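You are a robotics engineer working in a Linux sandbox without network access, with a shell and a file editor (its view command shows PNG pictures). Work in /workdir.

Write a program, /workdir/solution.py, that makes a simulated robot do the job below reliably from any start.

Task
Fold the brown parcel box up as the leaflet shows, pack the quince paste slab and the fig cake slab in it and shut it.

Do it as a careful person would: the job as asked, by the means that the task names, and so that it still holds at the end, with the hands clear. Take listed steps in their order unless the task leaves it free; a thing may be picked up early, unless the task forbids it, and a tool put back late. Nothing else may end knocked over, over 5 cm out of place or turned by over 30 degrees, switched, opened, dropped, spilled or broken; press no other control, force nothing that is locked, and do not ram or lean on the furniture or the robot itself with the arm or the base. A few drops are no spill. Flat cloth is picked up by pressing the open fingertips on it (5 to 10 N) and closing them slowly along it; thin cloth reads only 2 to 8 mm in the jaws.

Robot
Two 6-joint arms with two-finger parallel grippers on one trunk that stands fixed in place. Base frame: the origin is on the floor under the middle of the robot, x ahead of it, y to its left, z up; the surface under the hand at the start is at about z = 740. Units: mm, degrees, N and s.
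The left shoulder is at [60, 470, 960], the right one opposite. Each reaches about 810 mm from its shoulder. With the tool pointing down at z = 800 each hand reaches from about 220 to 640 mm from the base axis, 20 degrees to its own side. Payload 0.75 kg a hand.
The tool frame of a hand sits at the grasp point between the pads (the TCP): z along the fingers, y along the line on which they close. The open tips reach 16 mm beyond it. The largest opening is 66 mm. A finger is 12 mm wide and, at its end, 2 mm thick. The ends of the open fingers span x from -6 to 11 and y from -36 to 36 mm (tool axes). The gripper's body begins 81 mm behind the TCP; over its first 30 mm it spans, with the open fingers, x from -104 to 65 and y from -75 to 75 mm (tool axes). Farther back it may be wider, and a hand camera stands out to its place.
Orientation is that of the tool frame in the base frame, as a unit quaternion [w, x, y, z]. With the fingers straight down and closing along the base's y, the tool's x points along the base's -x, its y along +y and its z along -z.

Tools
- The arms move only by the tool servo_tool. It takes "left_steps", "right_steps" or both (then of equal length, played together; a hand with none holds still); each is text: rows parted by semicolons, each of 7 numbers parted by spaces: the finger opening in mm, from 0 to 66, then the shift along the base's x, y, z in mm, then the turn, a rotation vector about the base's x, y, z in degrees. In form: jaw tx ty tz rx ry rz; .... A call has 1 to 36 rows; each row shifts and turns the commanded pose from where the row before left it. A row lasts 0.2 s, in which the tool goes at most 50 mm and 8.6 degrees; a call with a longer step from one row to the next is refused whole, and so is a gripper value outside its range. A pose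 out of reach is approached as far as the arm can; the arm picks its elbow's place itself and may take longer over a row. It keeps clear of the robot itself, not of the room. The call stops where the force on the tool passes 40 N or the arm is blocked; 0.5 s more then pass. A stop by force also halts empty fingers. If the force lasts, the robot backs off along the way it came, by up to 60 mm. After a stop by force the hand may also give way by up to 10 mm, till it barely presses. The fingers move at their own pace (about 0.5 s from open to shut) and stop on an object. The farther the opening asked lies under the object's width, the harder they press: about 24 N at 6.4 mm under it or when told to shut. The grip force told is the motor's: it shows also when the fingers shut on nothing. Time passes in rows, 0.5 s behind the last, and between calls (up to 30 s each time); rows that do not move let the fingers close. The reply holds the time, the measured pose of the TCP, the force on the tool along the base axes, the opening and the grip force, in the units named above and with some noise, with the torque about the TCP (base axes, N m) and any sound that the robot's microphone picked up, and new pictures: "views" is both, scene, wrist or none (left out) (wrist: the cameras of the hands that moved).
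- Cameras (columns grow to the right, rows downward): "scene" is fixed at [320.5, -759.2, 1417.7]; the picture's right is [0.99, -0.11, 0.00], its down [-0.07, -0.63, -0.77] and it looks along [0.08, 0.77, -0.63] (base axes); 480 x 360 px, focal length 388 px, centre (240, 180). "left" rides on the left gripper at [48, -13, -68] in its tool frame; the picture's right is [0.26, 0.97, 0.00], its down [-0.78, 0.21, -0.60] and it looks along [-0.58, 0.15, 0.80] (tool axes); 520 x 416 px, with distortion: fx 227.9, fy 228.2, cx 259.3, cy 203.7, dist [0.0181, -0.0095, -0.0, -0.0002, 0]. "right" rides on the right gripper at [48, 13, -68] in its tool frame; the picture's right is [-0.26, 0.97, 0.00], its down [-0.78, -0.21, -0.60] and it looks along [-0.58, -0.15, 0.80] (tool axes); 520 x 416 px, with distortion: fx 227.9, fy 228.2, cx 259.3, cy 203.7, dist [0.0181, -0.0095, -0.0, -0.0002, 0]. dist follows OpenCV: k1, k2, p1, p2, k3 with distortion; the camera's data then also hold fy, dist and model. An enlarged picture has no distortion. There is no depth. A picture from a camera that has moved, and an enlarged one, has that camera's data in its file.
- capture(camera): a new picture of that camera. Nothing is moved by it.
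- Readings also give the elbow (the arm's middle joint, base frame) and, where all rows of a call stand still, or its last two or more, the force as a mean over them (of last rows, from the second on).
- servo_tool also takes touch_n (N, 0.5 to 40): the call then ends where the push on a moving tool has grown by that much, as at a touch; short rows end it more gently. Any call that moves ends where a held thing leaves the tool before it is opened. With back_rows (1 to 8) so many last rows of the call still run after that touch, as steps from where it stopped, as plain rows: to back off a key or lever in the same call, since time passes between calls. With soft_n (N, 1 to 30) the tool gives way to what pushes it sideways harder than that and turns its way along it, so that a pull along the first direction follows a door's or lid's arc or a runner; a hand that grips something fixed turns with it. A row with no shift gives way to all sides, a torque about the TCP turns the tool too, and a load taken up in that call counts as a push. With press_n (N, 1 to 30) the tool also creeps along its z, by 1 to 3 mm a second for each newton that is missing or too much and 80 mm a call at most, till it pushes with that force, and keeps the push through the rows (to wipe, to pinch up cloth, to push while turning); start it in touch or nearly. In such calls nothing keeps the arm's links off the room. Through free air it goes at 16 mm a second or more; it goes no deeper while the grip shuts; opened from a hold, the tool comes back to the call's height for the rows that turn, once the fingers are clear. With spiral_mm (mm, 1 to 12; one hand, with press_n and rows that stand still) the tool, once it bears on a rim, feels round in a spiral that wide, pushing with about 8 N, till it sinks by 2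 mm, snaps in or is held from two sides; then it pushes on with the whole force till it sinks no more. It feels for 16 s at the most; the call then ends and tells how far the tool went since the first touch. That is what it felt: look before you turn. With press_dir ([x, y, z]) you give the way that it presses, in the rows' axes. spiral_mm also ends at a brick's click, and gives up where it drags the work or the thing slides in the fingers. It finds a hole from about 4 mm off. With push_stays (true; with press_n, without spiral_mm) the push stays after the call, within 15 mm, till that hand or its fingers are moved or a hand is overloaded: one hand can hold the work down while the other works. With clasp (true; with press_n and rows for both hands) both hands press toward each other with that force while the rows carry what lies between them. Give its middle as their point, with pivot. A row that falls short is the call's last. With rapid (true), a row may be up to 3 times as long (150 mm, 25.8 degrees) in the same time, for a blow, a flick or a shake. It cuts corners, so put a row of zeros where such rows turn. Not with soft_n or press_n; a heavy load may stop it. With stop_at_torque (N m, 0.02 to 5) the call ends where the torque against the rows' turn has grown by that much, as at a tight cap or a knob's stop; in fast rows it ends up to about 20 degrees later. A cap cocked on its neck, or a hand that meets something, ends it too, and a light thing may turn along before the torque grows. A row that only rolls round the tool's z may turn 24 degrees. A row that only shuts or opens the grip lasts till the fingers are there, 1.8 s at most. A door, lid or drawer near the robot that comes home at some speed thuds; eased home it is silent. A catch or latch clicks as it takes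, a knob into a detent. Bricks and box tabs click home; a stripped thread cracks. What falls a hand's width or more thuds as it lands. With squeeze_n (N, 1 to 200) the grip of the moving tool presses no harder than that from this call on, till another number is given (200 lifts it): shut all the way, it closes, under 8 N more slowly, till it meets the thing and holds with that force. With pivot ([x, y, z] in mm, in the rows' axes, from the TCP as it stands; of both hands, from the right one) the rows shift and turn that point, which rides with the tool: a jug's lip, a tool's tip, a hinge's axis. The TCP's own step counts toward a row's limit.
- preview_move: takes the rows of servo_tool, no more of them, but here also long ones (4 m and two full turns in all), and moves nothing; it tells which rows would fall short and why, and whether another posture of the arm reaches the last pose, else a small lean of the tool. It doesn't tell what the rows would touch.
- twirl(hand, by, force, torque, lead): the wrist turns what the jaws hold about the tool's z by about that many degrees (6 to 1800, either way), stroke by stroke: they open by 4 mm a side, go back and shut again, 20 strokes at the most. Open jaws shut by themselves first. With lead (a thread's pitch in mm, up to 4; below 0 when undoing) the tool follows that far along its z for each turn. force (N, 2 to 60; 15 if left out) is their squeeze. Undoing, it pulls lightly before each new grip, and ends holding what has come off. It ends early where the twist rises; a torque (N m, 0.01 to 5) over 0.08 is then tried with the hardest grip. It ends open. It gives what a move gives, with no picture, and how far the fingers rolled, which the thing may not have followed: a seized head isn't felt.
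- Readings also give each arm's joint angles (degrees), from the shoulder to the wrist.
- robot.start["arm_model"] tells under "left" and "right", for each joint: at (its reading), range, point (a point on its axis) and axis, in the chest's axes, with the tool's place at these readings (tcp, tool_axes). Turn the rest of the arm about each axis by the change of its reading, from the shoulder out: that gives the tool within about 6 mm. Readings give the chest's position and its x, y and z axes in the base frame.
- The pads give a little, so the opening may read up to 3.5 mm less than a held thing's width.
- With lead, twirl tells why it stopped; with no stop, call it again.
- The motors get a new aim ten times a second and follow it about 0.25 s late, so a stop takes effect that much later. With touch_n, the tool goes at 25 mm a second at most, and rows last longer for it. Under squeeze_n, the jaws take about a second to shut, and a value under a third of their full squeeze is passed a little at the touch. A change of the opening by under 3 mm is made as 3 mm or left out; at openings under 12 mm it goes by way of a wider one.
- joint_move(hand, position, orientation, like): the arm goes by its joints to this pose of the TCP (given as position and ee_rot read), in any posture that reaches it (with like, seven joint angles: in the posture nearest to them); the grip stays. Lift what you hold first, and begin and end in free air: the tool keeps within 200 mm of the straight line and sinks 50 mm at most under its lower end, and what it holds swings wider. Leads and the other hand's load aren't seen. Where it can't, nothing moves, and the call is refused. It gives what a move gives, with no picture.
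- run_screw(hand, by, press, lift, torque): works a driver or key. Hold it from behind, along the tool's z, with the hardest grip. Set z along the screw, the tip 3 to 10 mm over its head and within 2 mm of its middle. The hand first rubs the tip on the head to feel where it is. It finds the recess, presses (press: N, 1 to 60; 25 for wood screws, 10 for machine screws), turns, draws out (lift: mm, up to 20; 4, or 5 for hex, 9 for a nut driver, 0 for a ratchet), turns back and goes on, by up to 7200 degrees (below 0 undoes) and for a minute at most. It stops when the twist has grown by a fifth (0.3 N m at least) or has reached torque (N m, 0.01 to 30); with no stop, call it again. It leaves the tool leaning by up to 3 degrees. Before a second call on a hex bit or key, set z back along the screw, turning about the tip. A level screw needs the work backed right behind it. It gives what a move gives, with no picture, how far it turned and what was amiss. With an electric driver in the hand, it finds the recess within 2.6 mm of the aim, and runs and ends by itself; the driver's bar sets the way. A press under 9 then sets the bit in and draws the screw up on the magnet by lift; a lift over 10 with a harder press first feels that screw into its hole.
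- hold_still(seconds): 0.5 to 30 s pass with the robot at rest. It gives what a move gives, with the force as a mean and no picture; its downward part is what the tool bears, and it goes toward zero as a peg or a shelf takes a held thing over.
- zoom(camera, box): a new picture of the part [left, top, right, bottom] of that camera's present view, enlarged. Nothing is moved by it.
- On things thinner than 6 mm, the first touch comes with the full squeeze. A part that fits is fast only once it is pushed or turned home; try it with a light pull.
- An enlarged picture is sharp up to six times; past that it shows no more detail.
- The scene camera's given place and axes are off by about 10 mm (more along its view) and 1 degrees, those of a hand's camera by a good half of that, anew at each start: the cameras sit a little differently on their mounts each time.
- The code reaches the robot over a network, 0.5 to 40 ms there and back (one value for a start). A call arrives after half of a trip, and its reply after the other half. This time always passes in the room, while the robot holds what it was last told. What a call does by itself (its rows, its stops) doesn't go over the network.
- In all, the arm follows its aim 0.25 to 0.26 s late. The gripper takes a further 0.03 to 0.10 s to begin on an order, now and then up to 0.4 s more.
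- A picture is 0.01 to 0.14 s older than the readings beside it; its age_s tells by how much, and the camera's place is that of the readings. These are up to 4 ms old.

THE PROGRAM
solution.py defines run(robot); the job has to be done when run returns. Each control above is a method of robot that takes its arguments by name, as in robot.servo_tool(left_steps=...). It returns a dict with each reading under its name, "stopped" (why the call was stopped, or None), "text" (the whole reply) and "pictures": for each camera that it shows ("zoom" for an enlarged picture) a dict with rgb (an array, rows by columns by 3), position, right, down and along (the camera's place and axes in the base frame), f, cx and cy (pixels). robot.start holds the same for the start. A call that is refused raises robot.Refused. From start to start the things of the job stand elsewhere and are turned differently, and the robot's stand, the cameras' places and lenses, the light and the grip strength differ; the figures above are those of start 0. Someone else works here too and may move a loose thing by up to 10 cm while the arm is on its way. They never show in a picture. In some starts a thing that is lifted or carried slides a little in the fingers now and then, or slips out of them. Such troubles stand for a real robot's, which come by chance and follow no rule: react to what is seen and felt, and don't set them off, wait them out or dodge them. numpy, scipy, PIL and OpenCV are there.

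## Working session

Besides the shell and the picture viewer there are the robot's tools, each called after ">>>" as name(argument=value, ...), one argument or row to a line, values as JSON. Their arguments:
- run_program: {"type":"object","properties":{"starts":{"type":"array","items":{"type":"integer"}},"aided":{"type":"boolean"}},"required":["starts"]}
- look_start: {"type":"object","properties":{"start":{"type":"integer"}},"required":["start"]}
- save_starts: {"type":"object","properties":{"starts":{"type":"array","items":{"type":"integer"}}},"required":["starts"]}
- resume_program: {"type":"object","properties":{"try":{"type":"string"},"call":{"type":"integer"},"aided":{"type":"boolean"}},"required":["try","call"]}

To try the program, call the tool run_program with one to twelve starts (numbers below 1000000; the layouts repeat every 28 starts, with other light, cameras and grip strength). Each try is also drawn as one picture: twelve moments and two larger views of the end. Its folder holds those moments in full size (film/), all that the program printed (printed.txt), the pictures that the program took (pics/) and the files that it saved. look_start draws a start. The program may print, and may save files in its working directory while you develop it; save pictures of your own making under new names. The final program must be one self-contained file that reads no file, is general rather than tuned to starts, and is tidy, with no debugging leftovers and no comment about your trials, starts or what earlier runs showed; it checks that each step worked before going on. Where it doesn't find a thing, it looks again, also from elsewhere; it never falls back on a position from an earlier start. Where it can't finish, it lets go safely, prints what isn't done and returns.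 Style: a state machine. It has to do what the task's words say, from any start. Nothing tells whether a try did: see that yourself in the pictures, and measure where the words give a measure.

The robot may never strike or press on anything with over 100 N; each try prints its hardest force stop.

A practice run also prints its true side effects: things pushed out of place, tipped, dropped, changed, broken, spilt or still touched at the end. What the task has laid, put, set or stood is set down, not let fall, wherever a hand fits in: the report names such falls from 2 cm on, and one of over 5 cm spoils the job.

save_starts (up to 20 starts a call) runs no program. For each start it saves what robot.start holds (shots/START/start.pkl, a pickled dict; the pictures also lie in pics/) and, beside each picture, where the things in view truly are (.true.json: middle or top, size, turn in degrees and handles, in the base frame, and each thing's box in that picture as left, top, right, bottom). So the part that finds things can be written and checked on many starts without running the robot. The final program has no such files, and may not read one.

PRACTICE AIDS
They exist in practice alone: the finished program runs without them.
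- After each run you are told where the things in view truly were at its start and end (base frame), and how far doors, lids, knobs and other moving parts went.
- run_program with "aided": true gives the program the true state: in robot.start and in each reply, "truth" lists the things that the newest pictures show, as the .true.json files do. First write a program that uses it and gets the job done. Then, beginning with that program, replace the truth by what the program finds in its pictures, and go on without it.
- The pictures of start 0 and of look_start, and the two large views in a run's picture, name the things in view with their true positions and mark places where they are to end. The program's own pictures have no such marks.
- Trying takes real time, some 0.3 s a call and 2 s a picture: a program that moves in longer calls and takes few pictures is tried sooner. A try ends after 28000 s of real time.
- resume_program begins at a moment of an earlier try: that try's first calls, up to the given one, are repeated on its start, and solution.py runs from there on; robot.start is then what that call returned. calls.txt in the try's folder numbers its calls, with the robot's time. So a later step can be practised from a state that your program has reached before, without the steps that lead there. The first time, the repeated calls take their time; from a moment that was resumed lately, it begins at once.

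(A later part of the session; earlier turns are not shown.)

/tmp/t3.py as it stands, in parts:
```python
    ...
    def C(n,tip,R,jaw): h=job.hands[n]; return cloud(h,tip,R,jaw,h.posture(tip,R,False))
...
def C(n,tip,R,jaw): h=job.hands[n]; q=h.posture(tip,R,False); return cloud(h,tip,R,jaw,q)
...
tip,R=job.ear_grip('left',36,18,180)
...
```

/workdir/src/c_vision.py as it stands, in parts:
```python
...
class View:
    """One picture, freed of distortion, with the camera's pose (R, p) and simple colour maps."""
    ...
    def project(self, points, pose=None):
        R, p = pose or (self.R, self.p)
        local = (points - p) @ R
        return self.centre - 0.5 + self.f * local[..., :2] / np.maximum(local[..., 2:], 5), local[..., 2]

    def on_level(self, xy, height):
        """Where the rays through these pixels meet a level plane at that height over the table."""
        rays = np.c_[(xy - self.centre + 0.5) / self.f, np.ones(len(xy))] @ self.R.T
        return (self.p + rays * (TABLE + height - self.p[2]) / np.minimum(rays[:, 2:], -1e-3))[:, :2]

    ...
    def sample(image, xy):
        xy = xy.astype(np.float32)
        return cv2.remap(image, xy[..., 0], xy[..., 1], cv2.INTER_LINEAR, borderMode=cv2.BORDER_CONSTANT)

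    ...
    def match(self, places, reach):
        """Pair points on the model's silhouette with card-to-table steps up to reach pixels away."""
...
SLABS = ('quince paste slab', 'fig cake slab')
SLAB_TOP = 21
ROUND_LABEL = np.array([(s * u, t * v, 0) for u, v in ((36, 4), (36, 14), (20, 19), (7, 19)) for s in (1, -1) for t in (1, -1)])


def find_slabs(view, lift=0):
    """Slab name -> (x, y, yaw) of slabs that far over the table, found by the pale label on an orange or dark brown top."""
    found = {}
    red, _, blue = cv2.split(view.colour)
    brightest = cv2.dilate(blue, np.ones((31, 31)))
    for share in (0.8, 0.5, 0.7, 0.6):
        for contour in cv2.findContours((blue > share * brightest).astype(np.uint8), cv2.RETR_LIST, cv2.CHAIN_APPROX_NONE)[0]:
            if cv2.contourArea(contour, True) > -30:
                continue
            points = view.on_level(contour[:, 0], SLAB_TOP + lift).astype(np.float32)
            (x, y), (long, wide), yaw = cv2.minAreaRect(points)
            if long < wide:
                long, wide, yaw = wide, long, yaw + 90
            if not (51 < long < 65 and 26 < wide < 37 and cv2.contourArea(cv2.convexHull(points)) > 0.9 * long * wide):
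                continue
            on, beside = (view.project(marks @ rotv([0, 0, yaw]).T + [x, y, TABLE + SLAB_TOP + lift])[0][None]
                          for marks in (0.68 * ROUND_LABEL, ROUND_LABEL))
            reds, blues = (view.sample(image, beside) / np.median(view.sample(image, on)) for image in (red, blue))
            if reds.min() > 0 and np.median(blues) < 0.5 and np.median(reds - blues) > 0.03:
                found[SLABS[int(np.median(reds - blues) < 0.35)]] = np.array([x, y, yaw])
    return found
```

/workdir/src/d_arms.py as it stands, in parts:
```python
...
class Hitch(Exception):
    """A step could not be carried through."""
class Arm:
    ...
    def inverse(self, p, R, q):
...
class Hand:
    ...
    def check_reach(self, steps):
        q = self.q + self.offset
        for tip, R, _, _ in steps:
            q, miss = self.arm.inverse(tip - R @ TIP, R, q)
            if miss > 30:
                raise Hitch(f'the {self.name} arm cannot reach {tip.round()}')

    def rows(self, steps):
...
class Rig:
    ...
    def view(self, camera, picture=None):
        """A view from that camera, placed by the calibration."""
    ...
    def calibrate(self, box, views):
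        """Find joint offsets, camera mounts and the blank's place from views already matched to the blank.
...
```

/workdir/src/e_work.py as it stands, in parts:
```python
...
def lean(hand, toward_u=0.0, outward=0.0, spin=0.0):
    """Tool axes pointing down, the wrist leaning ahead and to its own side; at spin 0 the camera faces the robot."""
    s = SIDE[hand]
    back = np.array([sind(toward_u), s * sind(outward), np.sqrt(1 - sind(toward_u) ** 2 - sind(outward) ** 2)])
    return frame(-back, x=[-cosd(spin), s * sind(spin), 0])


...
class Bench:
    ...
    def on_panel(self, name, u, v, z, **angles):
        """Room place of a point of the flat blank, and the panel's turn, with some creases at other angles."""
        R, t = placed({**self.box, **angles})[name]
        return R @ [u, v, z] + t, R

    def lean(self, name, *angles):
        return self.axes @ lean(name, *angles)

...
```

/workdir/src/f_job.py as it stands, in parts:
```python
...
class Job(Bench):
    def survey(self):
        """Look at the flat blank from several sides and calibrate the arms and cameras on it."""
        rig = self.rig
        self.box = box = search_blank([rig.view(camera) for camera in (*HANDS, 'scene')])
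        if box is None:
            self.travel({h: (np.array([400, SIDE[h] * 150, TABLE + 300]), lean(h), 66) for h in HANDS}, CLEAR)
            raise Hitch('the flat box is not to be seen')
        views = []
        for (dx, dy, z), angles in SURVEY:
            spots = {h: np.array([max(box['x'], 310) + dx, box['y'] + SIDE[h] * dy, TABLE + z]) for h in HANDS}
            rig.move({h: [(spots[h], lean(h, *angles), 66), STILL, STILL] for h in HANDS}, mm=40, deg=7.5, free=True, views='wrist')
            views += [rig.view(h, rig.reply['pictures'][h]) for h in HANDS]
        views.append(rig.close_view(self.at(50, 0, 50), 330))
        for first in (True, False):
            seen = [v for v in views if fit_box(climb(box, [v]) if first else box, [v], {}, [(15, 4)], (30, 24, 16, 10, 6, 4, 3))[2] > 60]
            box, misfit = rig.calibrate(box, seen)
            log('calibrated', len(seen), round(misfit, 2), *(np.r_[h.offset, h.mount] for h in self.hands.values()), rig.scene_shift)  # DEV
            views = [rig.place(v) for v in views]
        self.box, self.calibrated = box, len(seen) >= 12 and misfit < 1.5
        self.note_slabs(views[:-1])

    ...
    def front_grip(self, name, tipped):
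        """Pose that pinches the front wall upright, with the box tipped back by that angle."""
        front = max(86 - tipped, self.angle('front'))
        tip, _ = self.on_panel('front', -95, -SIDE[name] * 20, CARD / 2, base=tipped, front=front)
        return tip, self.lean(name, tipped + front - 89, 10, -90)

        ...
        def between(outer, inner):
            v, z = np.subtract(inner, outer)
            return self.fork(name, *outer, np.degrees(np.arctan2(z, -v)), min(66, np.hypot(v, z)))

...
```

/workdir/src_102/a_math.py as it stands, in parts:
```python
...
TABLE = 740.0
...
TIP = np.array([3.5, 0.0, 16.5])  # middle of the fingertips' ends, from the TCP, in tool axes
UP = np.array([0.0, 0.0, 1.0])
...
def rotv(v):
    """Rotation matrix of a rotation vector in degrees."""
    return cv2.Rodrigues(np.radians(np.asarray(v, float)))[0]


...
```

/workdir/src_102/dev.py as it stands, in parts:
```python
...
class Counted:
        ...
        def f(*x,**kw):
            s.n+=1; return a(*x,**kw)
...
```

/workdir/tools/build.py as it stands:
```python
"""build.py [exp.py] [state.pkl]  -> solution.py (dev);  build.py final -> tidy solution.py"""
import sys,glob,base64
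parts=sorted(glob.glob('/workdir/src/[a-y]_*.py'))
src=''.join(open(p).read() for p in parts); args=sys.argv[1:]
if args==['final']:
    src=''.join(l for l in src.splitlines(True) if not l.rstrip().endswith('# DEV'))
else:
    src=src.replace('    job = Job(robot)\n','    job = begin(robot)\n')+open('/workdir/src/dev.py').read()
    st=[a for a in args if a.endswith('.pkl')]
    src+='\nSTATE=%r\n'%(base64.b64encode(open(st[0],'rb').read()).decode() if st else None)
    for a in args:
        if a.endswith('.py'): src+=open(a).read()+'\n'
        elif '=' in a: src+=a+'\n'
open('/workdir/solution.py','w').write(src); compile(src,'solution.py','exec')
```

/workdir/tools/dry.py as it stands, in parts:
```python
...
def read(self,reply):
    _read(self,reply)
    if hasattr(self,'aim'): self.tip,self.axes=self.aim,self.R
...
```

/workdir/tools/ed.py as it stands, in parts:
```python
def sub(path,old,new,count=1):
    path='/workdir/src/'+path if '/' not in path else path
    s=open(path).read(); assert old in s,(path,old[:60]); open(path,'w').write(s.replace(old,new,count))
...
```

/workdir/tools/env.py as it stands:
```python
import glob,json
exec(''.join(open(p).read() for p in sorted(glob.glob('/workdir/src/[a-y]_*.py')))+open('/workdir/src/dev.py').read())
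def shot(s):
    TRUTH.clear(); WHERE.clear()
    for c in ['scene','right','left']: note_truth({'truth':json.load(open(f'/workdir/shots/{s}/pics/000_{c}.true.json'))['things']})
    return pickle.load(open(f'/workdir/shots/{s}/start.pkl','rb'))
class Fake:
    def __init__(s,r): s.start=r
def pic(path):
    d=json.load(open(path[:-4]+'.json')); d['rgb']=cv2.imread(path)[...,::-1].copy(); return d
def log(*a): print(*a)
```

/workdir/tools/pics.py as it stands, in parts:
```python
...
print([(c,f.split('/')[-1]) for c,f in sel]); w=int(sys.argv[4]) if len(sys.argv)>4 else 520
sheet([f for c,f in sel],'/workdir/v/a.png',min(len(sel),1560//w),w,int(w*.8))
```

```bash
cd /workdir; python3 tools/summ.py 104 | sed -e 's/, approached as far as the arm can=row[ 0-9]*//g'
```

```text
13: bf qpso lbei <#33 stopped in row 31 (right hand): the force on the tool passed its limit> lbei:93/92 rbei:90/90 bwc:26/26 bwc:39/39 fwc fwu:73/73 fei:92/92 lsl:6 rsl:6 qpsp fcsp wi:92/93 fb:61/60 ls:88/91
16: bf qpso lbei:91/90 rbei:90/89 bwc:26/27 bwc:39/39 fwc fwu:74/74 fei:91/92 lsl:10 REACH rsl:6 qpsp fcsp wi:91/95 fb:61/57 ls:87/91
20: bf fcso lbei:92/92 rbei:90/90 bwc:27/27 bwc:40/39 fwc fwu:73/74 fei:91/92 lsl: <#167 the right arm cannot reach [357.  24. 866.]> <#167 the right arm cannot reach [356. -41. 990.]> <#167 the right arm cannot reach [356. -41. 990.]> <#167 the right arm cannot reach [356. -41. 990.]>
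21: bf qpso fcso lbei:91/91 rbei:92/91 bwc:26/26 bwc:39/39 fwc fwu:75/74 fei:92/93 lsl:6 rsl:6 qpsp fcsp wi:92/94 fb:62/61 ls:86/91
22: bf qpso lbei:91/90 rbei:89/89 bwc:26/26 bwc:38/38 fwc fwu:74/74 fei:92/91 lsl:10 rsl:6 qpsp fcsp wi:91/94 fb:61/60 ls:87/91
23: bf fcso lbei:76/89 rbei:91/90 bwc:26/26 bwc:39/39 fwc fwu:74/74 fei:92/92 lsl:10 rsl:6 qpsp fcsp wi:92/92 fb:59/50 ls
24: bf qpso fcso lbei:92/90 rbei:91/90 bwc:26/26 bwc:39/39 fwc fwu:73/73 fei:92/92 lsl:6 rsl:6 qpsp fcsp wi:91/92 fb:62/60 ls
25: bf qpso fcso lbei:93/92 rbei:91/90 bwc:26/26 bwc:40/39 fwc fwu:73/73 fei:92/92 lsl:6 rsl:6 qpsp fcsp wi:93/95 fb:60/54 ls:87/91
26: bf fcso lbei:91/90 rbei:90/90 bwc:27/26 bwc:39/39 fwc fwu:74/74 fei:91/93 lsl: <#180 the fingers have missed the card> <#180 the right arm cannot reach [349.  44. 990.]> <#180 the right arm cannot reach [349.  44. 990.]> <#180 the right arm cannot reach [349.  44. 990.]> (#181  ['right hand out of reach) REACH
27: bf qpso lbei:90/89 rbei:91/90 bwc:26/26 bwc:39/39 fwc fwu:73/73 fei:92/91 lsl:6 rsl:6 qpsp fcsp wi:92/93 fb:62/60 ls
```

```bash
cd /workdir && for s in 13 16 20 21 22 23 24 25 26 27; do echo -n "$s "; python3 tools/summ.py 104 $s 'front ears' | tail -1 | cut -c1-120; done; grep -h "in hand\|lies" runs/104_start2[1-5]/log.txt | cut -c1-130; cat > /tmp/r.py <<'E'
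exec(open('/workdir/tools/env.py').read())
job=Job(Fake(shot(20))); h=job.hands['right']
for box in ({'x':385,'y':40,'yaw':3,'base':37,'front':73},{'x':385,'y':40,'yaw':3,'base':0,'front':86},{'x':345,'y':0,'yaw':0,'base':0,'front':86},{'x':345,'y':0,'yaw':0,'base':13,'front':73}):
  job.box=box
  for out in (10,20,25,30):
    tip,_=job.on_panel('front',-95,20,1.5); R=job.lean('right',min(12,box['base']+box['front']-89),out,-90); o=[]
    for back in (0,45):
        q,m=h.arm.inverse(tip-back*R[:,2]-R@TIP,R,np.array([52,50,60,20,80,147.])); o+=[q.round(0),round(m,1)]
    print(box['base'],out,*o)
print(h.arm.range)
E
python3 /tmp/r.py
```

```text
13   look#167 740 x=370.8/375.0 y=22.3/19.0 yaw=-1.1/-2.0 base=34.5 front=72.2/71.2 lfe=92.4/101.1~2 rfe=92.0/92.6~2
16   look#167 825 x=373.3/387.0 y=14.7/12.0 yaw=-0.2/0.0 front=73.9/71.8~2 lfe=92.0/100.9~2 rfe=91.3/92.0~2
20   look#167 833 x=371.7/379.0 y=10.1/6.0 yaw=0.6/1.0 base=35.5 lfe=92.0/101.5~2 rfe=91.7/92.5~2
21   look#190 656 x=374.8/377.0 y=12.5/15.0 yaw=0.0/0.0 front=72.4/72.2 lfe=92.0/101.2~2 rfe=92.2/93.0~2
22   look#167 649 x=370.4/377.0 y=3.4/-1.0 yaw=0.2/0.0 front=71.1/70.8 lfe=92.3/99.3~2 rfe=92.0/91.3~2
23   look#174 572 x=373.1/363.0 y=14.7/17.0 yaw=1.4/2.0 front=70.8/70.5 lfe=92.0/100.5~2 lbe=78.1/89.2 rfe=92.1/92.3~2
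24   look#184 613 x=374.2/368.0 y=16.9/15.0 yaw=-0.0/0.0 front=71.0/70.9 lfe=92.1/100.2~2 rfe=92.0/92.8~2
25   look#198 635 x=369.9/373.0 y=19.2/22.0 yaw=0.4/1.0 front=70.4/70.1 lfe=92.1/101.4~2 rfe=92.1/92.8~2
26   look#180 821 x=371.6/381.0 y=24.4/27.0 yaw=1.7/2.0 base=35.8 lfe=92.0/100.8~2 rfe=91.9/93.4~2
27   look#167 524 x=367.7/369.0 y=21.1/17.0 yaw=0.9/1.0 front=70.6/70.5 lfe=92.0/102.0~2 rfe=92.0/91.9~2
   lies [418.  410.1  30.3] set() [420.0, 411.0, 750.0]
   lies [ 418.2 -410.5  149.4] set() [420.0, -407.0, 750.0]
   in hand [1.5 0.1 0. ] 0.42836689949035645
   lies [355.2  31.    0.6] {'quince paste slab'} [358.0, 33.0, 753.0]
   in hand [ 1.3 -1.4  0. ] 0.03428959473967552
   lies [353.8 -35.9   0.1] {'quince paste slab', 'fig cake slab'} [355.0, -34.0, 753.0]
   lies [419.6 409.9  29.8] set() [431.0, 402.0, 750.0]
   in hand [-2.2  0.8  0. ] 0.5020219683647156
   lies [360.   31.8   0.3] {'quince paste slab'} [367.0, 27.0, 753.0]
   in hand [0. 0. 0.] 763.5488388060143
   lies [355.5 -35.  179.9] {'quince paste slab', 'fig cake slab'} [363.0, -40.0, 753.0]
   lies [ 421.1 -410.4  150.6] set() [414.0, -406.0, 750.0]
   in hand [2.1 0.7 0. ] 1.5450725555419922
   lies [357.1  31.7   1.4] {'quince paste slab'} [347.0, 35.0, 753.0]
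   in hand [0. 0. 0.] 764.0758854392694
   lies [358.2 -35.3   0.7] {'fig cake slab', 'quince paste slab'} [349.0, -32.0, 753.0]
   lies [419.1 410.   30.1] set() [414.0, 407.0, 750.0]
   lies [ 416.8 -409.2  149.9] set() [411.0, -411.0, 750.0]
   in hand [0. 0. 0.] 762.794667525727
   lies [354.9  32.9   0.4] {'quince paste slab'} [350.0, 30.0, 753.0]
   in hand [0. 0. 0.] 764.9579901013284
   lies [356.4 -34.6   0.2] {'quince paste slab', 'fig cake slab'} [351.0, -37.0, 753.0]
   lies [420.3 408.4  29.7] set() [420.0, 411.0, 750.0]
   lies [ 419.  -408.6  150. ] set() [426.0, -404.0, 750.0]
   in hand [0. 0. 0.] 765.3926920078137
   lies [355.9  34.8   0.5] {'quince paste slab'} [360.0, 38.0, 753.0]
   in hand [0. 0. 0.] 762.4627579068376
   lies [356.2 -33.5   0.4] {'fig cake slab', 'quince paste slab'} [359.0, -31.0, 753.0]
37 10 [ 54.  70.   5.  16. 101. 146.] 3.5 [ 53.  70.   2.  16. 106. 146.] 10.8
37 20 [ 52.  54.  45.  23.  75. 137.] 0.0 [ 50.  51.  43.  23.  80. 137.] 0.0
37 25 [ 51.  51.  53.  28.  68. 132.] 0.0 [ 49.  46.  53.  28.  72. 132.] 0.0
37 30 [ 50.  48.  59.  34.  62. 127.] 0.0 [ 48.  43.  61.  33.  66. 127.] 0.0
0 10 [ 62.  51.  61.   3.  58. 148.] 0.0 [ 62.  45.  63.   3.  62. 148.] 0.0
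0 20 [ 60.  46.  74.  12.  43. 139.] 0.0 [ 59.  39.  77.  12.  46. 139.] 0.0
0 25 [ 59.  44.  79.  19.  36. 132.] 0.0 [ 58.  37.  83.  19.  39. 132.] 0.0
0 30 [ 58.  43.  83.  29.  30. 122.] 0.0 [ 57.  35.  89.  28.  33. 122.] 0.0
0 10 [ 64.  41.  80.   2.  48. 153.] 0.0 [ 64.  35.  82.   2.  53. 153.] 0.0
0 20 [ 63.  37.  91.  12.  34. 143.] 0.0 [ 62.  30.  94.  11.  38. 144.] 0.0
0 25 [ 62.  35.  95.  20.  27. 135.] 0.0 [ 61.  28.  99.  19.  30. 136.] 0.0
0 30 [ 60.  35.  99.  34.  21. 121.] 0.0 [ 59.  27. 104.  31.  24. 123.] 0.0
13 10 [ 64.  39.  79.   2.  52. 153.] 0.0 [ 64.  33.  80.   2.  57. 153.] 0.0
13 20 [ 62.  34.  90.  11.  37. 144.] 0.0 [ 62.  28.  92.  10.  41. 144.] 0.0
13 25 [ 61.  33.  94.  18.  31. 137.] 0.0 [ 60.  26.  98.  17.  34. 137.] 0.0
13 30 [ 60.  32.  99.  29.  25. 125.] 0.0 [ 59.  24. 103.  27.  28. 127.] 0.0
[[-175.  175.]
 [-104.   70.]
 [   2.  178.]
 [-175.  175.]
 [-105.  126.]
 [-175.  175.]]
```

```bash
cd /workdir && cat > tools/replay.py <<'E'
exec(open('/workdir/tools/env.py').read())
def pics_of(d):
    calls=[int(l.split()[0]) for l in open(d+'/calls.txt') if re.match(r'\d+ ',l) and l.split()[-1] in('capture','zoom')]
    fs=sorted(glob.glob(d+'/pics/*.png'),key=lambda f:int(f.split('/')[-1].split('_')[0]))
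    n=min(len(fs),len(calls)); return dict(zip(calls[-n:],fs[-n:]))
E
cat > /tmp/inhand.py <<'E'
exec(open('/workdir/tools/replay.py').read())
import inspect
src=open('/workdir/src/c_vision.py').read(); src=src[src.index('def find_slabs'):].replace("            if not (51 <","            if 40<long<80 and 20<wide<45 and share==0.5: print('  ',round(long,1),round(wide,1),end='')\n            if not (51 <").replace("            if reds.min() >","            if share==0.5: print(' c',reds.min().round(2),np.median(blues).round(2),np.median(reds-blues).round(2),end='')\n            if reds.min() >"); exec(src)
for s in (21,22,23,24,25,27,13,16):
    d=f'/workdir/runs/104_start{s}'; m=pics_of(d); L=open(d+'/log.txt').read()
    st=pickle.load(open(sorted(glob.glob(d+'/state*packed.pkl'))[0],'rb'))
    for b in re.split(r'^== ',L,flags=re.M):
        if 'packed' not in b.split('\n')[0]: continue
        c=int(re.search(r'#(\d+) gripped',b).group(1)); c2=min(k for k in m if k>c); cam=m[c].split('_')[-1][:-4]
        a,v=(View(pic(m[k]),cam,st[3]['gains'][cam]) for k in(c,c2))
        print(s,cam,st[1][cam]['mount'],round(v.p[2]-a.p[2],1),round(a.p[2]-TABLE,1),end=''); print(list(find_slabs(v,v.p[2]-a.p[2])),re.search('in hand (.*)',b).group(1)[:18])
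E
python3 /tmp/inhand.py
```

```text
21 left [-3.2 -0.6 -2.4 -0.4  0.2  0.1] 18.2 100.6['quince paste slab'] [1.5 0.1 0. ] 0.42
21 right [ 0.7  2.2  5.  -0.3 -0.3 -0.1] 16.9 100.3['fig cake slab'] [ 1.3 -1.4  0. ] 0
22 left [ 0.5 -5.7  4.4 -0.6  0.2  0.1] 18.3 100.9[] [-2.2  0.8  0. ] 0
22 right [-7.8 -3.2  7.9  0.1 -0.6  0.1] 15.1 100.9   65.5 28.6   76.3 30.8   58.7 35.5[] [0. 0. 0.] 763.548
23 left [-7.4  0.9 -1.8 -0.3 -0.1 -0.3] 17.9 105.1   66.2 37.4['quince paste slab'] [2.1 0.7 0. ] 1.54
23 right [-9.1  2.5  9.6 -0.1 -0.5 -0. ] 16.2 99.1   75.4 34.6[] [0. 0. 0.] 764.075
24 left [ 4.4  1.1  1.  -0.5 -1.  -0.1] 15.7 97.2[] [0. 0. 0.] 762.794
24 right [ 1.  -4.5 -1.4 -0.1 -0.1  0.2] 16.1 102.5[] [0. 0. 0.] 764.957
25 left [-2.6  1.1  2.  -0.3 -0.   0.2] 18.3 98.8   57.2 42.2[] [0. 0. 0.] 765.392
25 right [ 1.3 -6.1  0.8  0.   0.2  0.1] 15.3 101.0   76.1 43.5[] [0. 0. 0.] 762.462
27 left [-1.1  0.1 -0.4  0.3  0.1  0. ] 17.6 99.8[] [0. 0. 0.] 766.627
27 right [0.5 2.8 3.3 0.2 0.7 0. ] 16.8 99.5['fig cake slab'] [-0.8 -0.7  0. ] 1
13 left [-7.3 -2.   2.6 -0.5 -0.5  0. ] 15.9 99.7   67.9 33.9['quince paste slab'] [ 0.2 -0.3  0. ] 1
13 right [ 0.8 -0.3 11.8  0.2 -0.3 -0.1] 10.9 102.2   67.9 26.4   42.2 20.1[] [0. 0. 0.] 761.565
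16 left [ 5.8  0.  -9.4 -0.1 -0.   0.2] 16.7 100.3   78.8 27.6[] [0. 0. 0.] 763.346
16 right [ 4.9  1.9 -1.2 -0.1  0.3 -0. ] 21.3 101.4['fig cake slab'] [-0.6  2.4  0. ] 0
```

```bash
cd /workdir && cat > /tmp/m.py <<'E'
exec(open('/workdir/tools/replay.py').read())
rows=[]
for s,k in((24,0),(25,1)):
    d=f'/workdir/runs/104_start{s}'; m=pics_of(d); L=open(d+'/log.txt').read(); st=pickle.load(open(sorted(glob.glob(d+'/state*packed.pkl'))[0],'rb'))
    b=[b for b in re.split(r'^== ',L,flags=re.M) if 'packed' in b.split('\n')[0]][k]
    c=int(re.search(r'#(\d+) gripped',b).group(1)); c2=min(k for k in m if k>c); cam=m[c].split('_')[-1][:-4]; v=View(pic(m[c2]),cam,st[3]['gains'][cam])
    blue=v.colour[...,2]; br=cv2.dilate(blue,np.ones((31,31)))
    rows.append(np.hstack([v.rgb[:330,100:420,::-1]]+[np.repeat((blue>sh*br)[:330,100:420,None],3,2).astype(np.uint8)*255 for sh in(0.5,0.7,0.8)]))
cv2.imwrite('/workdir/v/a.png',np.vstack(rows))
E
python3 /tmp/m.py
```

```text
(no output)
```

View /workdir/v/a.png

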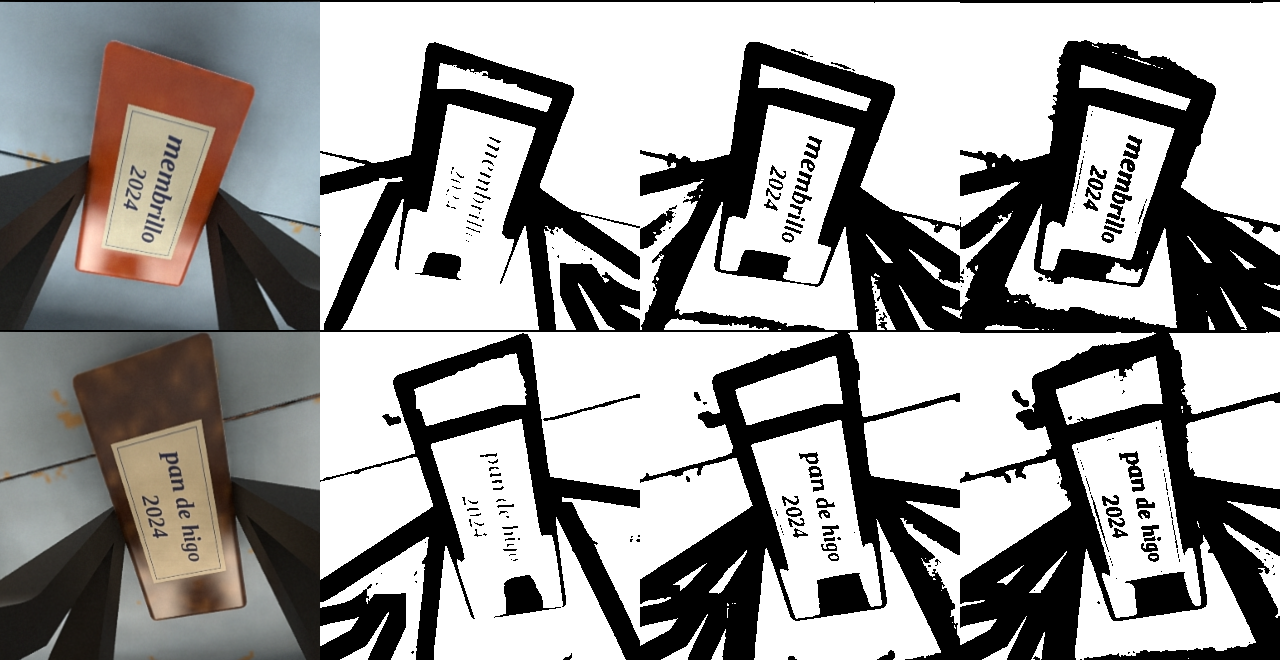

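```bash
cd /workdir && cat > /tmp/m.py <<'E'
exec(open('/workdir/tools/replay.py').read())
V=[]
for d in sorted(glob.glob('/workdir/runs/10[34]_start*')):
    m=pics_of(d); L=open(d+'/log.txt').read(); st=pickle.load(open(sorted(glob.glob(d+'/state*ear_in.pkl'))[0],'rb'))
    for b in re.split(r'^== ',L,flags=re.M):
        g=re.search(r'#(\d+) gripped',b)
        if not g: continue
        c=int(g.group(1)); cam=m[c].split('_')[-1][:-4]; ks=sorted(m); i=ks.index(c); view=lambda k:View(pic(m[k]),cam,st[3]['gains'][cam])
        a=view(c); dz=(100.5 if 'packed' in b[:60] else 92.5)-st[1][cam]['mount'][2]-(a.p[2]-TABLE)
        L2=[('above',view(ks[i-1]),0),('grip',a,0)]
        if 'packed' in b[:60]: v=view(ks[i+1]); L2.append(('hand',v,v.p[2]-a.p[2]))
        for t,v,l in L2: v.p=v.p+dz*UP; V.append((t,v,l,SLABS[cam=='right']))
src=open('/workdir/src/c_vision.py').read(); src=src[src.index('def find_slabs'):]
head=src[:src.index("    brightest =")]; tail=src[src.index("            if cv2.contourArea(contour, True)"):]
exec(head+"    for mask in MASKS(view):\n        for contour in cv2.findContours(mask.astype(np.uint8), cv2.RETR_LIST, cv2.CHAIN_APPROX_NONE)[0]:\n"+tail)
def rel(im,shares): br=cv2.dilate(im,np.ones((31,31))); return [im>s*br for s in shares]
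def base(v): return rel(v.colour[...,2],(.8,.5,.7,.6))
def yel(v): r,g,b=cv2.split(v.colour); return rel(3*g-r-b,(.8,.5,.7,.6))
def cut(v):
    lg=np.log(v.colour+10); e=np.abs(cv2.morphologyEx(lg,cv2.MORPH_GRADIENT,np.ones((2,2)))).max(2); 
    return [m&(e<t) for m in rel(v.colour[...,2],(.6,)) for t in(.03,.05)]
def canny(v):
    e=cv2.Canny(np.clip(60*np.log(v.colour+10)-130,0,255).astype(np.uint8),8,16); e=cv2.dilate(e,np.ones((2,2)))
    return [m&(e==0) for m in rel(v.colour[...,2],(.6,.8))]
R={}
for MASKS in(base,yel,cut,canny):
    R[MASKS.__name__]=r=np.array([s in find_slabs(v,l) for t,v,l,s in V])
    print(MASKS.__name__,{k:f"{sum(x for x,y in zip(r,V) if y[0]==k)}|{sum(x for x,y in zip(r|R['base'],V) if y[0]==k)}/{sum(y[0]==k for y in V)}" for k in('above','grip','hand')})
E
python3 /tmp/m.py
```

```text
base {'above': '59|59/59', 'grip': '53|53/59', 'hand': '12|12/32'}
yel {'above': '59|59/59', 'grip': '55|55/59', 'hand': '28|28/32'}
cut {'above': '51|59/59', 'grip': '21|53/59', 'hand': '16|23/32'}
canny {'above': '59|59/59', 'grip': '55|56/59', 'hand': '28|28/32'}
```

```bash
cd /workdir && python3 - <<'E'
exec(open('tools/ed.py').read())
between('c_vision.py',"def find_slabs(",None,'''def pale_patches(view):
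    """Outlines of patches that are paler than what lies round them; the second measure tells cream from glare."""
    red, green, blue = cv2.split(view.colour)
    for pale in (3 * green - red - blue, blue):
        palest = cv2.dilate(pale, np.ones((31, 31)))
        for share in (0.8, 0.5, 0.7, 0.6):
            contours, _ = cv2.findContours((pale > share * palest).astype(np.uint8), cv2.RETR_LIST, cv2.CHAIN_APPROX_NONE)
            yield from (contour[:, 0] for contour in contours if cv2.contourArea(contour, True) < -30)


def find_slabs(view, lift=0):
    """Slab name -> (x, y, yaw) of slabs that far over the table, found by the label on an orange or dark brown top."""
    found, (red, _, blue) = {}, cv2.split(view.colour)
    for patch in pale_patches(view):
        points = view.on_level(patch, SLAB_TOP + lift).astype(np.float32)
        (x, y), (long, wide), yaw = cv2.minAreaRect(points)
        if long < wide:
            long, wide, yaw = wide, long, yaw + 90
        if not (51 < long < 65 and 26 < wide < 37 and cv2.contourArea(cv2.convexHull(points)) > 0.9 * long * wide):
            continue
        on, beside = (view.project(marks @ rotv([0, 0, yaw]).T + [x, y, TABLE + SLAB_TOP + lift])[0][None]
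                      for marks in (0.68 * ROUND_LABEL, ROUND_LABEL))
        reds, blues = (view.sample(image, beside) / np.median(view.sample(image, on)) for image in (red, blue))
        if reds.min() > 0 and np.median(blues) < 0.5 and np.median(reds - blues) > 0.03:
            found[SLABS[int(np.median(reds - blues) < 0.35)]] = np.array([x, y, yaw])
    return found


''')
sub('c_vision.py',"the second measure tells","the first measure tells")
sub('d_arms.py','''            q, miss = self.arm.inverse(tip - R @ TIP, R, q)
            if miss > 30:
                raise Hitch(f'the {self.name} arm cannot reach {tip.round()}')
''','''            q, miss = self.arm.inverse(tip - R @ TIP, R, q)
        if miss > 30:
            raise Hitch(f'the {self.name} arm cannot reach {tip.round()}')
''')
sub('f_job.py',"self.lean(name, tipped + front - 89, 10, -90)","self.lean(name, min(10, tipped + front - 89), 18, -90)")
E
cat > /tmp/m.py <<'E'
exec(open('/workdir/tools/replay.py').read())
new=find_slabs; s=open('/workdir/src_102/c_vision.py').read(); exec(s[s.index('def find_slabs'):]); C=Counter()
for d in sorted(glob.glob('/workdir/runs/104_start*'))[int(sys.argv[1])::4]:
    m=pics_of(d); L=open(d+'/log.txt').read(); sts={int(f.split('state_')[1].split('_')[0]):f for f in glob.glob(d+'/state*.pkl')}
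    for c in sorted(sts)[2:]:
        st=pickle.load(open(sts[c],'rb'))
        for k in(c-2,c-1):
            if k not in m or 'zoom' in m[k]: continue
            cam=m[k].split('_')[-1][:-4]; v=View(pic(m[k]),cam,st[3]['gains'][cam]); a,b=find_slabs(v),new(v); C['old']+=len(a); C['new']+=len(b)
            for n,p in b.items():
                if np.linalg.norm(p[:2]-st[4][n]['centre'][:2])>70: print(d[-2:],k,n,p,st[4][n]['centre'],n in a)
print(C)
E
for i in 0 1 2 3; do python3 /tmp/m.py $i & done; wait
```

```text
20 124 fig cake slab [856.  421.1  20.2] [411.0, -413.0, 750.0] True
Counter({'old': 49, 'new': 49})
Counter({'old': 81, 'new': 81})
Counter({'old': 72, 'new': 72})
Counter({'old': 80, 'new': 80})
```

```bash
cd /workdir && python3 - <<'E'
exec(open('tools/ed.py').read())
sub('c_vision.py',"        if not (51 < long","        if x > REACH or not (51 < long")
sub('c_vision.py',"SLAB_TOP = 21\n","SLAB_TOP = 21\nREACH = 700  # nothing farther ahead than this can be picked up\n")
sub('f_job.py',"            box, misfit = rig.calibrate(box, seen)\n","            if len(seen) < 10:\n                raise Hitch('too few pictures show the flat box')\n            box, misfit = rig.calibrate(box, seen)\n")
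sub('f_job.py',"box, len(seen) >= 12 and misfit < 1.5","box, misfit < 1.5")
E
python3 tools/build.py MAXTRY=3; python3 tools/dry.py 0 20; grep -h calibrated runs/104_start*/log.txt | awk '{printf "%s/%s ",$2,$3}'; cp -r src src_105
```

```text
The box is folded, packed and shut.
0 4036 rows 264 calls
The box is folded, packed and shut.
20 4055 rows 264 calls
17/0.37 17/0.38 17/0.37 17/0.37 17/0.28 17/0.31 17/0.28 17/0.23 17/0.41 17/0.4 17/0.38 17/0.35 17/0.31 17/0.28 17/0.3 17/0.3 17/0.38 17/0.28 17/0.45 17/0.43 
```

>>> run_program(
  starts=[20,26,28,29,30,31,32,33,34,35,37,38],
  aided=true,
)

```text
start 20: the program ran to its end; ended at 659 s after 380 calls; force stops 0; side effects: none; picture: runs/105_start20/film.png
truly, at the start (base frame, mm): brown parcel box middle [338.0, 68.0, 741.0], turned -102.0 degrees; quince paste slab middle [504.0, 344.0, 750.0], turned 91.0 degrees; brown parcel box inside top [342.0, 67.0, 743.0], turned -102.0 degrees; fig cake slab middle [535.0, -172.0, 750.0], turned -44.0 degrees; brown parcel box right wall top middle [304.0, -96.0, 741.0], turned to 0.0 degrees (shut 90.0, open 0.0); brown parcel box right outer wall middle [311.0, -61.0, 741.0], turned to -0.0 degrees (shut 90.0, open 0.0); brown parcel box right inner wall middle [297.0, -130.0, 741.0], turned to 0.0 degrees (shut 90.0, open 0.0); brown parcel box right back ear middle [399.0, -68.0, 741.0], turned to 0.0 degrees (shut 90.0, open 0.0); brown parcel box right front ear middle [227.0, -32.0, 741.0], turned to -0.0 degrees (shut 90.0, open 0.0); brown parcel box right lid wing middle [488.0, -77.0, 741.0], turned to 0.0 degrees (shut 90.0, open 0.0); brown parcel box back wall middle [425.0, 50.0, 741.0], turned to -0.0 degrees (shut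 90.0, open 0.0); brown parcel box front wall middle [251.0, 86.0, 741.0], turned to 0.0 degrees (shut 90.0, open 0.0); brown parcel box left wall top middle [372.0, 231.0, 741.0], turned to 0.0 degrees (shut 90.0, open 0.0); brown parcel box left outer wall middle [364.0, 196.0, 741.0], turned to -0.0 degrees (shut 90.0, open 0.0); brown parcel box left inner wall middle [379.0, 266.0, 741.0], turned to 0.0 degrees (shut 90.0, open 0.0); brown parcel box lid middle [510.0, 32.0, 741.0], turned to -0.0 degrees (shut 90.0, open 0.0)
truly, at the end (base frame, mm): brown parcel box right wall top middle [330.0, -213.0, 807.0], turned to 82.3 degrees (shut 90.0, open 0.0); brown parcel box left wall top middle [332.0, -23.0, 806.0], turned to 93.9 degrees (shut 90.0, open 0.0); brown parcel box right outer wall middle [330.0, -217.0, 774.0], turned to 89.6 degrees (shut 90.0, open 0.0); brown parcel box right lid wing middle [331.0, -205.0, 780.0], turned to 91.7 degrees (shut 90.0, open 0.0); brown parcel box right inner wall middle [330.0, -210.0, 775.0], turned to 97.0 degrees (shut 90.0, open 0.0); brown parcel box left outer wall middle [332.0, -20.0, 774.0], turned to 89.6 degrees (shut 90.0, open 0.0); brown parcel box left lid wing middle [333.0, -33.0, 780.0], turned to 93.6 degrees (shut 90.0, open 0.0); brown parcel box left inner wall middle [332.0, -27.0, 774.0], turned to 85.5 degrees (shut 90.0, open 0.0); brown parcel box lid middle [331.0, -118.0, 804.0], turned to 91.3 degrees (shut 90.0, open 0.0); brown parcel box front wall middle [274.0, -118.0, 774.0], turned to 89.3 degrees (shut 90.0, open 0.0); brown parcel box tuck flap middle [277.0, -118.0, 773.0], turned to 88.3 degrees (shut 90.0, open 0.0); brown parcel box back wall middle [387.0, -119.0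, 774.0], turned to 91.1 degrees (shut 90.0, open 0.0)
truly, parts that move: brown parcel box right wall top turns from 90 (shut) to 0 (open) degrees: 0 at the start, 0 to 98.6 on the way, 82.3 at the end; brown parcel box right outer wall turns from 90 (shut) to 0 (open) degrees: -0 at the start, -2.2 to 90.4 on the way, 89.6 at the end; brown parcel box right inner wall turns from 90 (shut) to 0 (open) degrees: 0 at the start, 0 to 108.5 on the way, 97 at the end; brown parcel box right back ear turns from 90 (shut) to 0 (open) degrees: 0 at the start, 0 to 172 on the way, 89.5 at the end; brown parcel box right front ear turns from 90 (shut) to 0 (open) degrees: -0 at the start, -21.8 to 172 on the way, 89.5 at the end; brown parcel box right lid wing turns from 90 (shut) to 0 (open) degrees: 0 at the start, -0.6 to 172 on the way, 91.7 at the end; brown parcel box back wall turns from 90 (shut) to 0 (open) degrees: -0 at the start, -0 to 92.4 on the way, 91.1 at the end; brown parcel box front wall turns from 90 (shut) to 0 (open) degrees: 0 at the start, 0 to 145.5 on the way, 89.3 at the end
The box is folded, packed and shut.

start 26: the program ran to its end; ended at 678 s after 383 calls; force stops 0; side effects: none; picture: runs/105_start26/film.png
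truly, at the start (base frame, mm): brown parcel box middle [320.0, -4.0, 741.0], turned -118.0 degrees; quince paste slab middle [451.0, 351.0, 750.0], turned 135.0 degrees; brown parcel box inside top [324.0, -6.0, 743.0], turned -118.0 degrees; fig cake slab middle [587.0, -351.0, 750.0], turned -100.0 degrees; brown parcel box left front ear middle [298.0, 143.0, 741.0], turned to -0.0 degrees (shut 90.0, open 0.0); brown parcel box left outer wall middle [381.0, 112.0, 741.0], turned to -0.0 degrees (shut 90.0, open 0.0); brown parcel box right back ear middle [342.0, -151.0, 741.0], turned to 0.0 degrees (shut 90.0, open 0.0); brown parcel box left wall top middle [398.0, 144.0, 741.0], turned to 0.0 degrees (shut 90.0, open 0.0); brown parcel box right outer wall middle [259.0, -120.0, 741.0], turned to -0.0 degrees (shut 90.0, open 0.0); brown parcel box left inner wall middle [414.0, 175.0, 741.0], turned to 0.0 degrees (shut 90.0, open 0.0); brown parcel box back wall middle [399.0, -45.0, 741.0], turned to -0.0 degrees (shut 90.0, open 0.0); brown parcel box right wall top middle [242.0, -151.0, 741.0], turned to 0.0 degrees (shut 90.0, open 0.0); brown parcel box front wall middle [242.0, 38.0, 741.0], turned to 0.0 degrees (shut 90.0, open 0.0); brown parcel box right lid wing middle [425.0, -184.0, 741.0], turned to 0.0 degrees (shut 90.0, open 0.0); brown parcel box left back ear middle [453.0, 62.0, 741.0], turned to 0.0 degrees (shut 90.0, open 0.0); brown parcel box right inner wall middle [226.0, -183.0, 741.0], turned to 0.0 degrees (shut 90.0, open 0.0)
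truly, at the end (base frame, mm): brown parcel box right wall top middle [357.0, -219.0, 807.0], turned to 84.0 degrees (shut 90.0, open 0.0); brown parcel box left wall top middle [345.0, -29.0, 806.0], turned to 93.8 degrees (shut 90.0, open 0.0); brown parcel box right outer wall middle [357.0, -222.0, 774.0], turned to 89.6 degrees (shut 90.0, open 0.0); brown parcel box left outer wall middle [345.0, -25.0, 774.0], turned to 89.6 degrees (shut 90.0, open 0.0); brown parcel box right inner wall middle [357.0, -215.0, 775.0], turned to 95.4 degrees (shut 90.0, open 0.0); brown parcel box right lid wing middle [358.0, -209.0, 780.0], turned to 94.4 degrees (shut 90.0, open 0.0); brown parcel box left inner wall middle [345.0, -33.0, 774.0], turned to 85.5 degrees (shut 90.0, open 0.0); brown parcel box left lid wing middle [347.0, -41.0, 781.0], turned to 99.9 degrees (shut 90.0, open 0.0); brown parcel box lid middle [351.0, -124.0, 804.0], turned to 91.5 degrees (shut 90.0, open 0.0); brown parcel box front wall middle [294.0, -127.0, 774.0], turned to 89.3 degrees (shut 90.0, open 0.0); brown parcel box tuck flap middle [297.0, -127.0, 773.0], turned to 88.1 degrees (shut 90.0, open 0.0); brown parcel box back wall middle [407.0, -120.0, 774.0], turned to 90.9 degrees (shut 90.0, open 0.0)
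truly, parts that move: brown parcel box left front ear turns from 90 (shut) to 0 (open) degrees: -0 at the start, -27 to 172 on the way, 89.5 at the end; brown parcel box left outer wall turns from 90 (shut) to 0 (open) degrees: -0 at the start, -0 to 90.4 on the way, 89.6 at the end; brown parcel box right back ear turns from 90 (shut) to 0 (open) degrees: 0 at the start, 0 to 172 on the way, 89.5 at the end; brown parcel box left wall top turns from 90 (shut) to 0 (open) degrees: 0 at the start, 0 to 98.2 on the way, 93.8 at the end; brown parcel box right outer wall turns from 90 (shut) to 0 (open) degrees: -0 at the start, -1.9 to 90.4 on the way, 89.6 at the end; brown parcel box left inner wall turns from 90 (shut) to 0 (open) degrees: 0 at the start, 0 to 109.2 on the way, 85.5 at the end; brown parcel box back wall turns from 90 (shut) to 0 (open) degrees: -0 at the start, -0 to 92.4 on the way, 90.9 at the end; brown parcel box right wall top turns from 90 (shut) to 0 (open) degrees: 0 at the start, 0 to 98.8 on the way, 84 at the end
The box is folded, packed and shut.

start 28: the program ran to its end; ended at 688 s after 397 calls; force stops 0; side effects: none; picture: runs/105_start28/film.png
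truly, at the start (base frame, mm): brown parcel box middle [331.0, 38.0, 741.0], turned -89.0 degrees; quince paste slab middle [463.0, 295.0, 750.0], turned -106.0 degrees; brown parcel box inside top [335.0, 38.0, 743.0], turned -89.0 degrees; fig cake slab middle [377.0, -335.0, 750.0], turned -114.0 degrees; brown parcel box right inner wall middle [335.0, -164.0, 741.0], turned to 0.0 degrees (shut 90.0, open 0.0); brown parcel box right wall top middle [334.0, -129.0, 741.0], turned to 0.0 degrees (shut 90.0, open 0.0); brown parcel box right outer wall middle [334.0, -93.0, 741.0], turned to -0.0 degrees (shut 90.0, open 0.0); brown parcel box right back ear middle [421.0, -80.0, 741.0], turned to 0.0 degrees (shut 90.0, open 0.0); brown parcel box right lid wing middle [510.0, -69.0, 741.0], turned to 0.0 degrees (shut 90.0, open 0.0); brown parcel box back wall middle [420.0, 40.0, 741.0], turned to -0.0 degrees (shut 90.0, open 0.0); brown parcel box left outer wall middle [328.0, 169.0, 741.0], turned to -0.0 degrees (shut 90.0, open 0.0); brown parcel box left wall top middle [327.0, 205.0, 741.0], turned to 0.0 degrees (shut 90.0, open 0.0); brown parcel box left front ear middle [241.0, 156.0, 741.0], turned to -0.0 degrees (shut 90.0, open 0.0); brown parcel box left back ear middle [416.0, 160.0, 741.0], turned to 0.0 degrees (shut 90.0, open 0.0); brown parcel box left inner wall middle [326.0, 240.0, 741.0], turned to 0.0 degrees (shut 90.0, open 0.0); brown parcel box lid middle [507.0, 42.0, 741.0], turned to -0.0 degrees (shut 90.0, open 0.0)
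truly, at the end (base frame, mm): brown parcel box left wall top middle [336.0, -29.0, 806.0], turned to 93.5 degrees (shut 90.0, open 0.0); brown parcel box right wall top middle [354.0, -218.0, 807.0], turned to 84.0 degrees (shut 90.0, open 0.0); brown parcel box left outer wall middle [336.0, -25.0, 774.0], turned to 89.6 degrees (shut 90.0, open 0.0); brown parcel box right outer wall middle [354.0, -221.0, 774.0], turned to 89.6 degrees (shut 90.0, open 0.0); brown parcel box right lid wing middle [354.0, -210.0, 780.0], turned to 90.9 degrees (shut 90.0, open 0.0); brown parcel box left lid wing middle [339.0, -40.0, 780.0], turned to 98.3 degrees (shut 90.0, open 0.0); brown parcel box left inner wall middle [337.0, -32.0, 774.0], turned to 85.8 degrees (shut 90.0, open 0.0); brown parcel box right inner wall middle [353.0, -214.0, 775.0], turned to 95.3 degrees (shut 90.0, open 0.0); brown parcel box lid middle [345.0, -123.0, 804.0], turned to 91.3 degrees (shut 90.0, open 0.0); brown parcel box front wall middle [288.0, -129.0, 774.0], turned to 89.3 degrees (shut 90.0, open 0.0); brown parcel box tuck flap middle [291.0, -128.0, 773.0], turned to 88.3 degrees (shut 90.0, open 0.0); brown parcel box back wall middle [401.0, -118.0, 774.0], turned to 91.1 degrees (shut 90.0, open 0.0)
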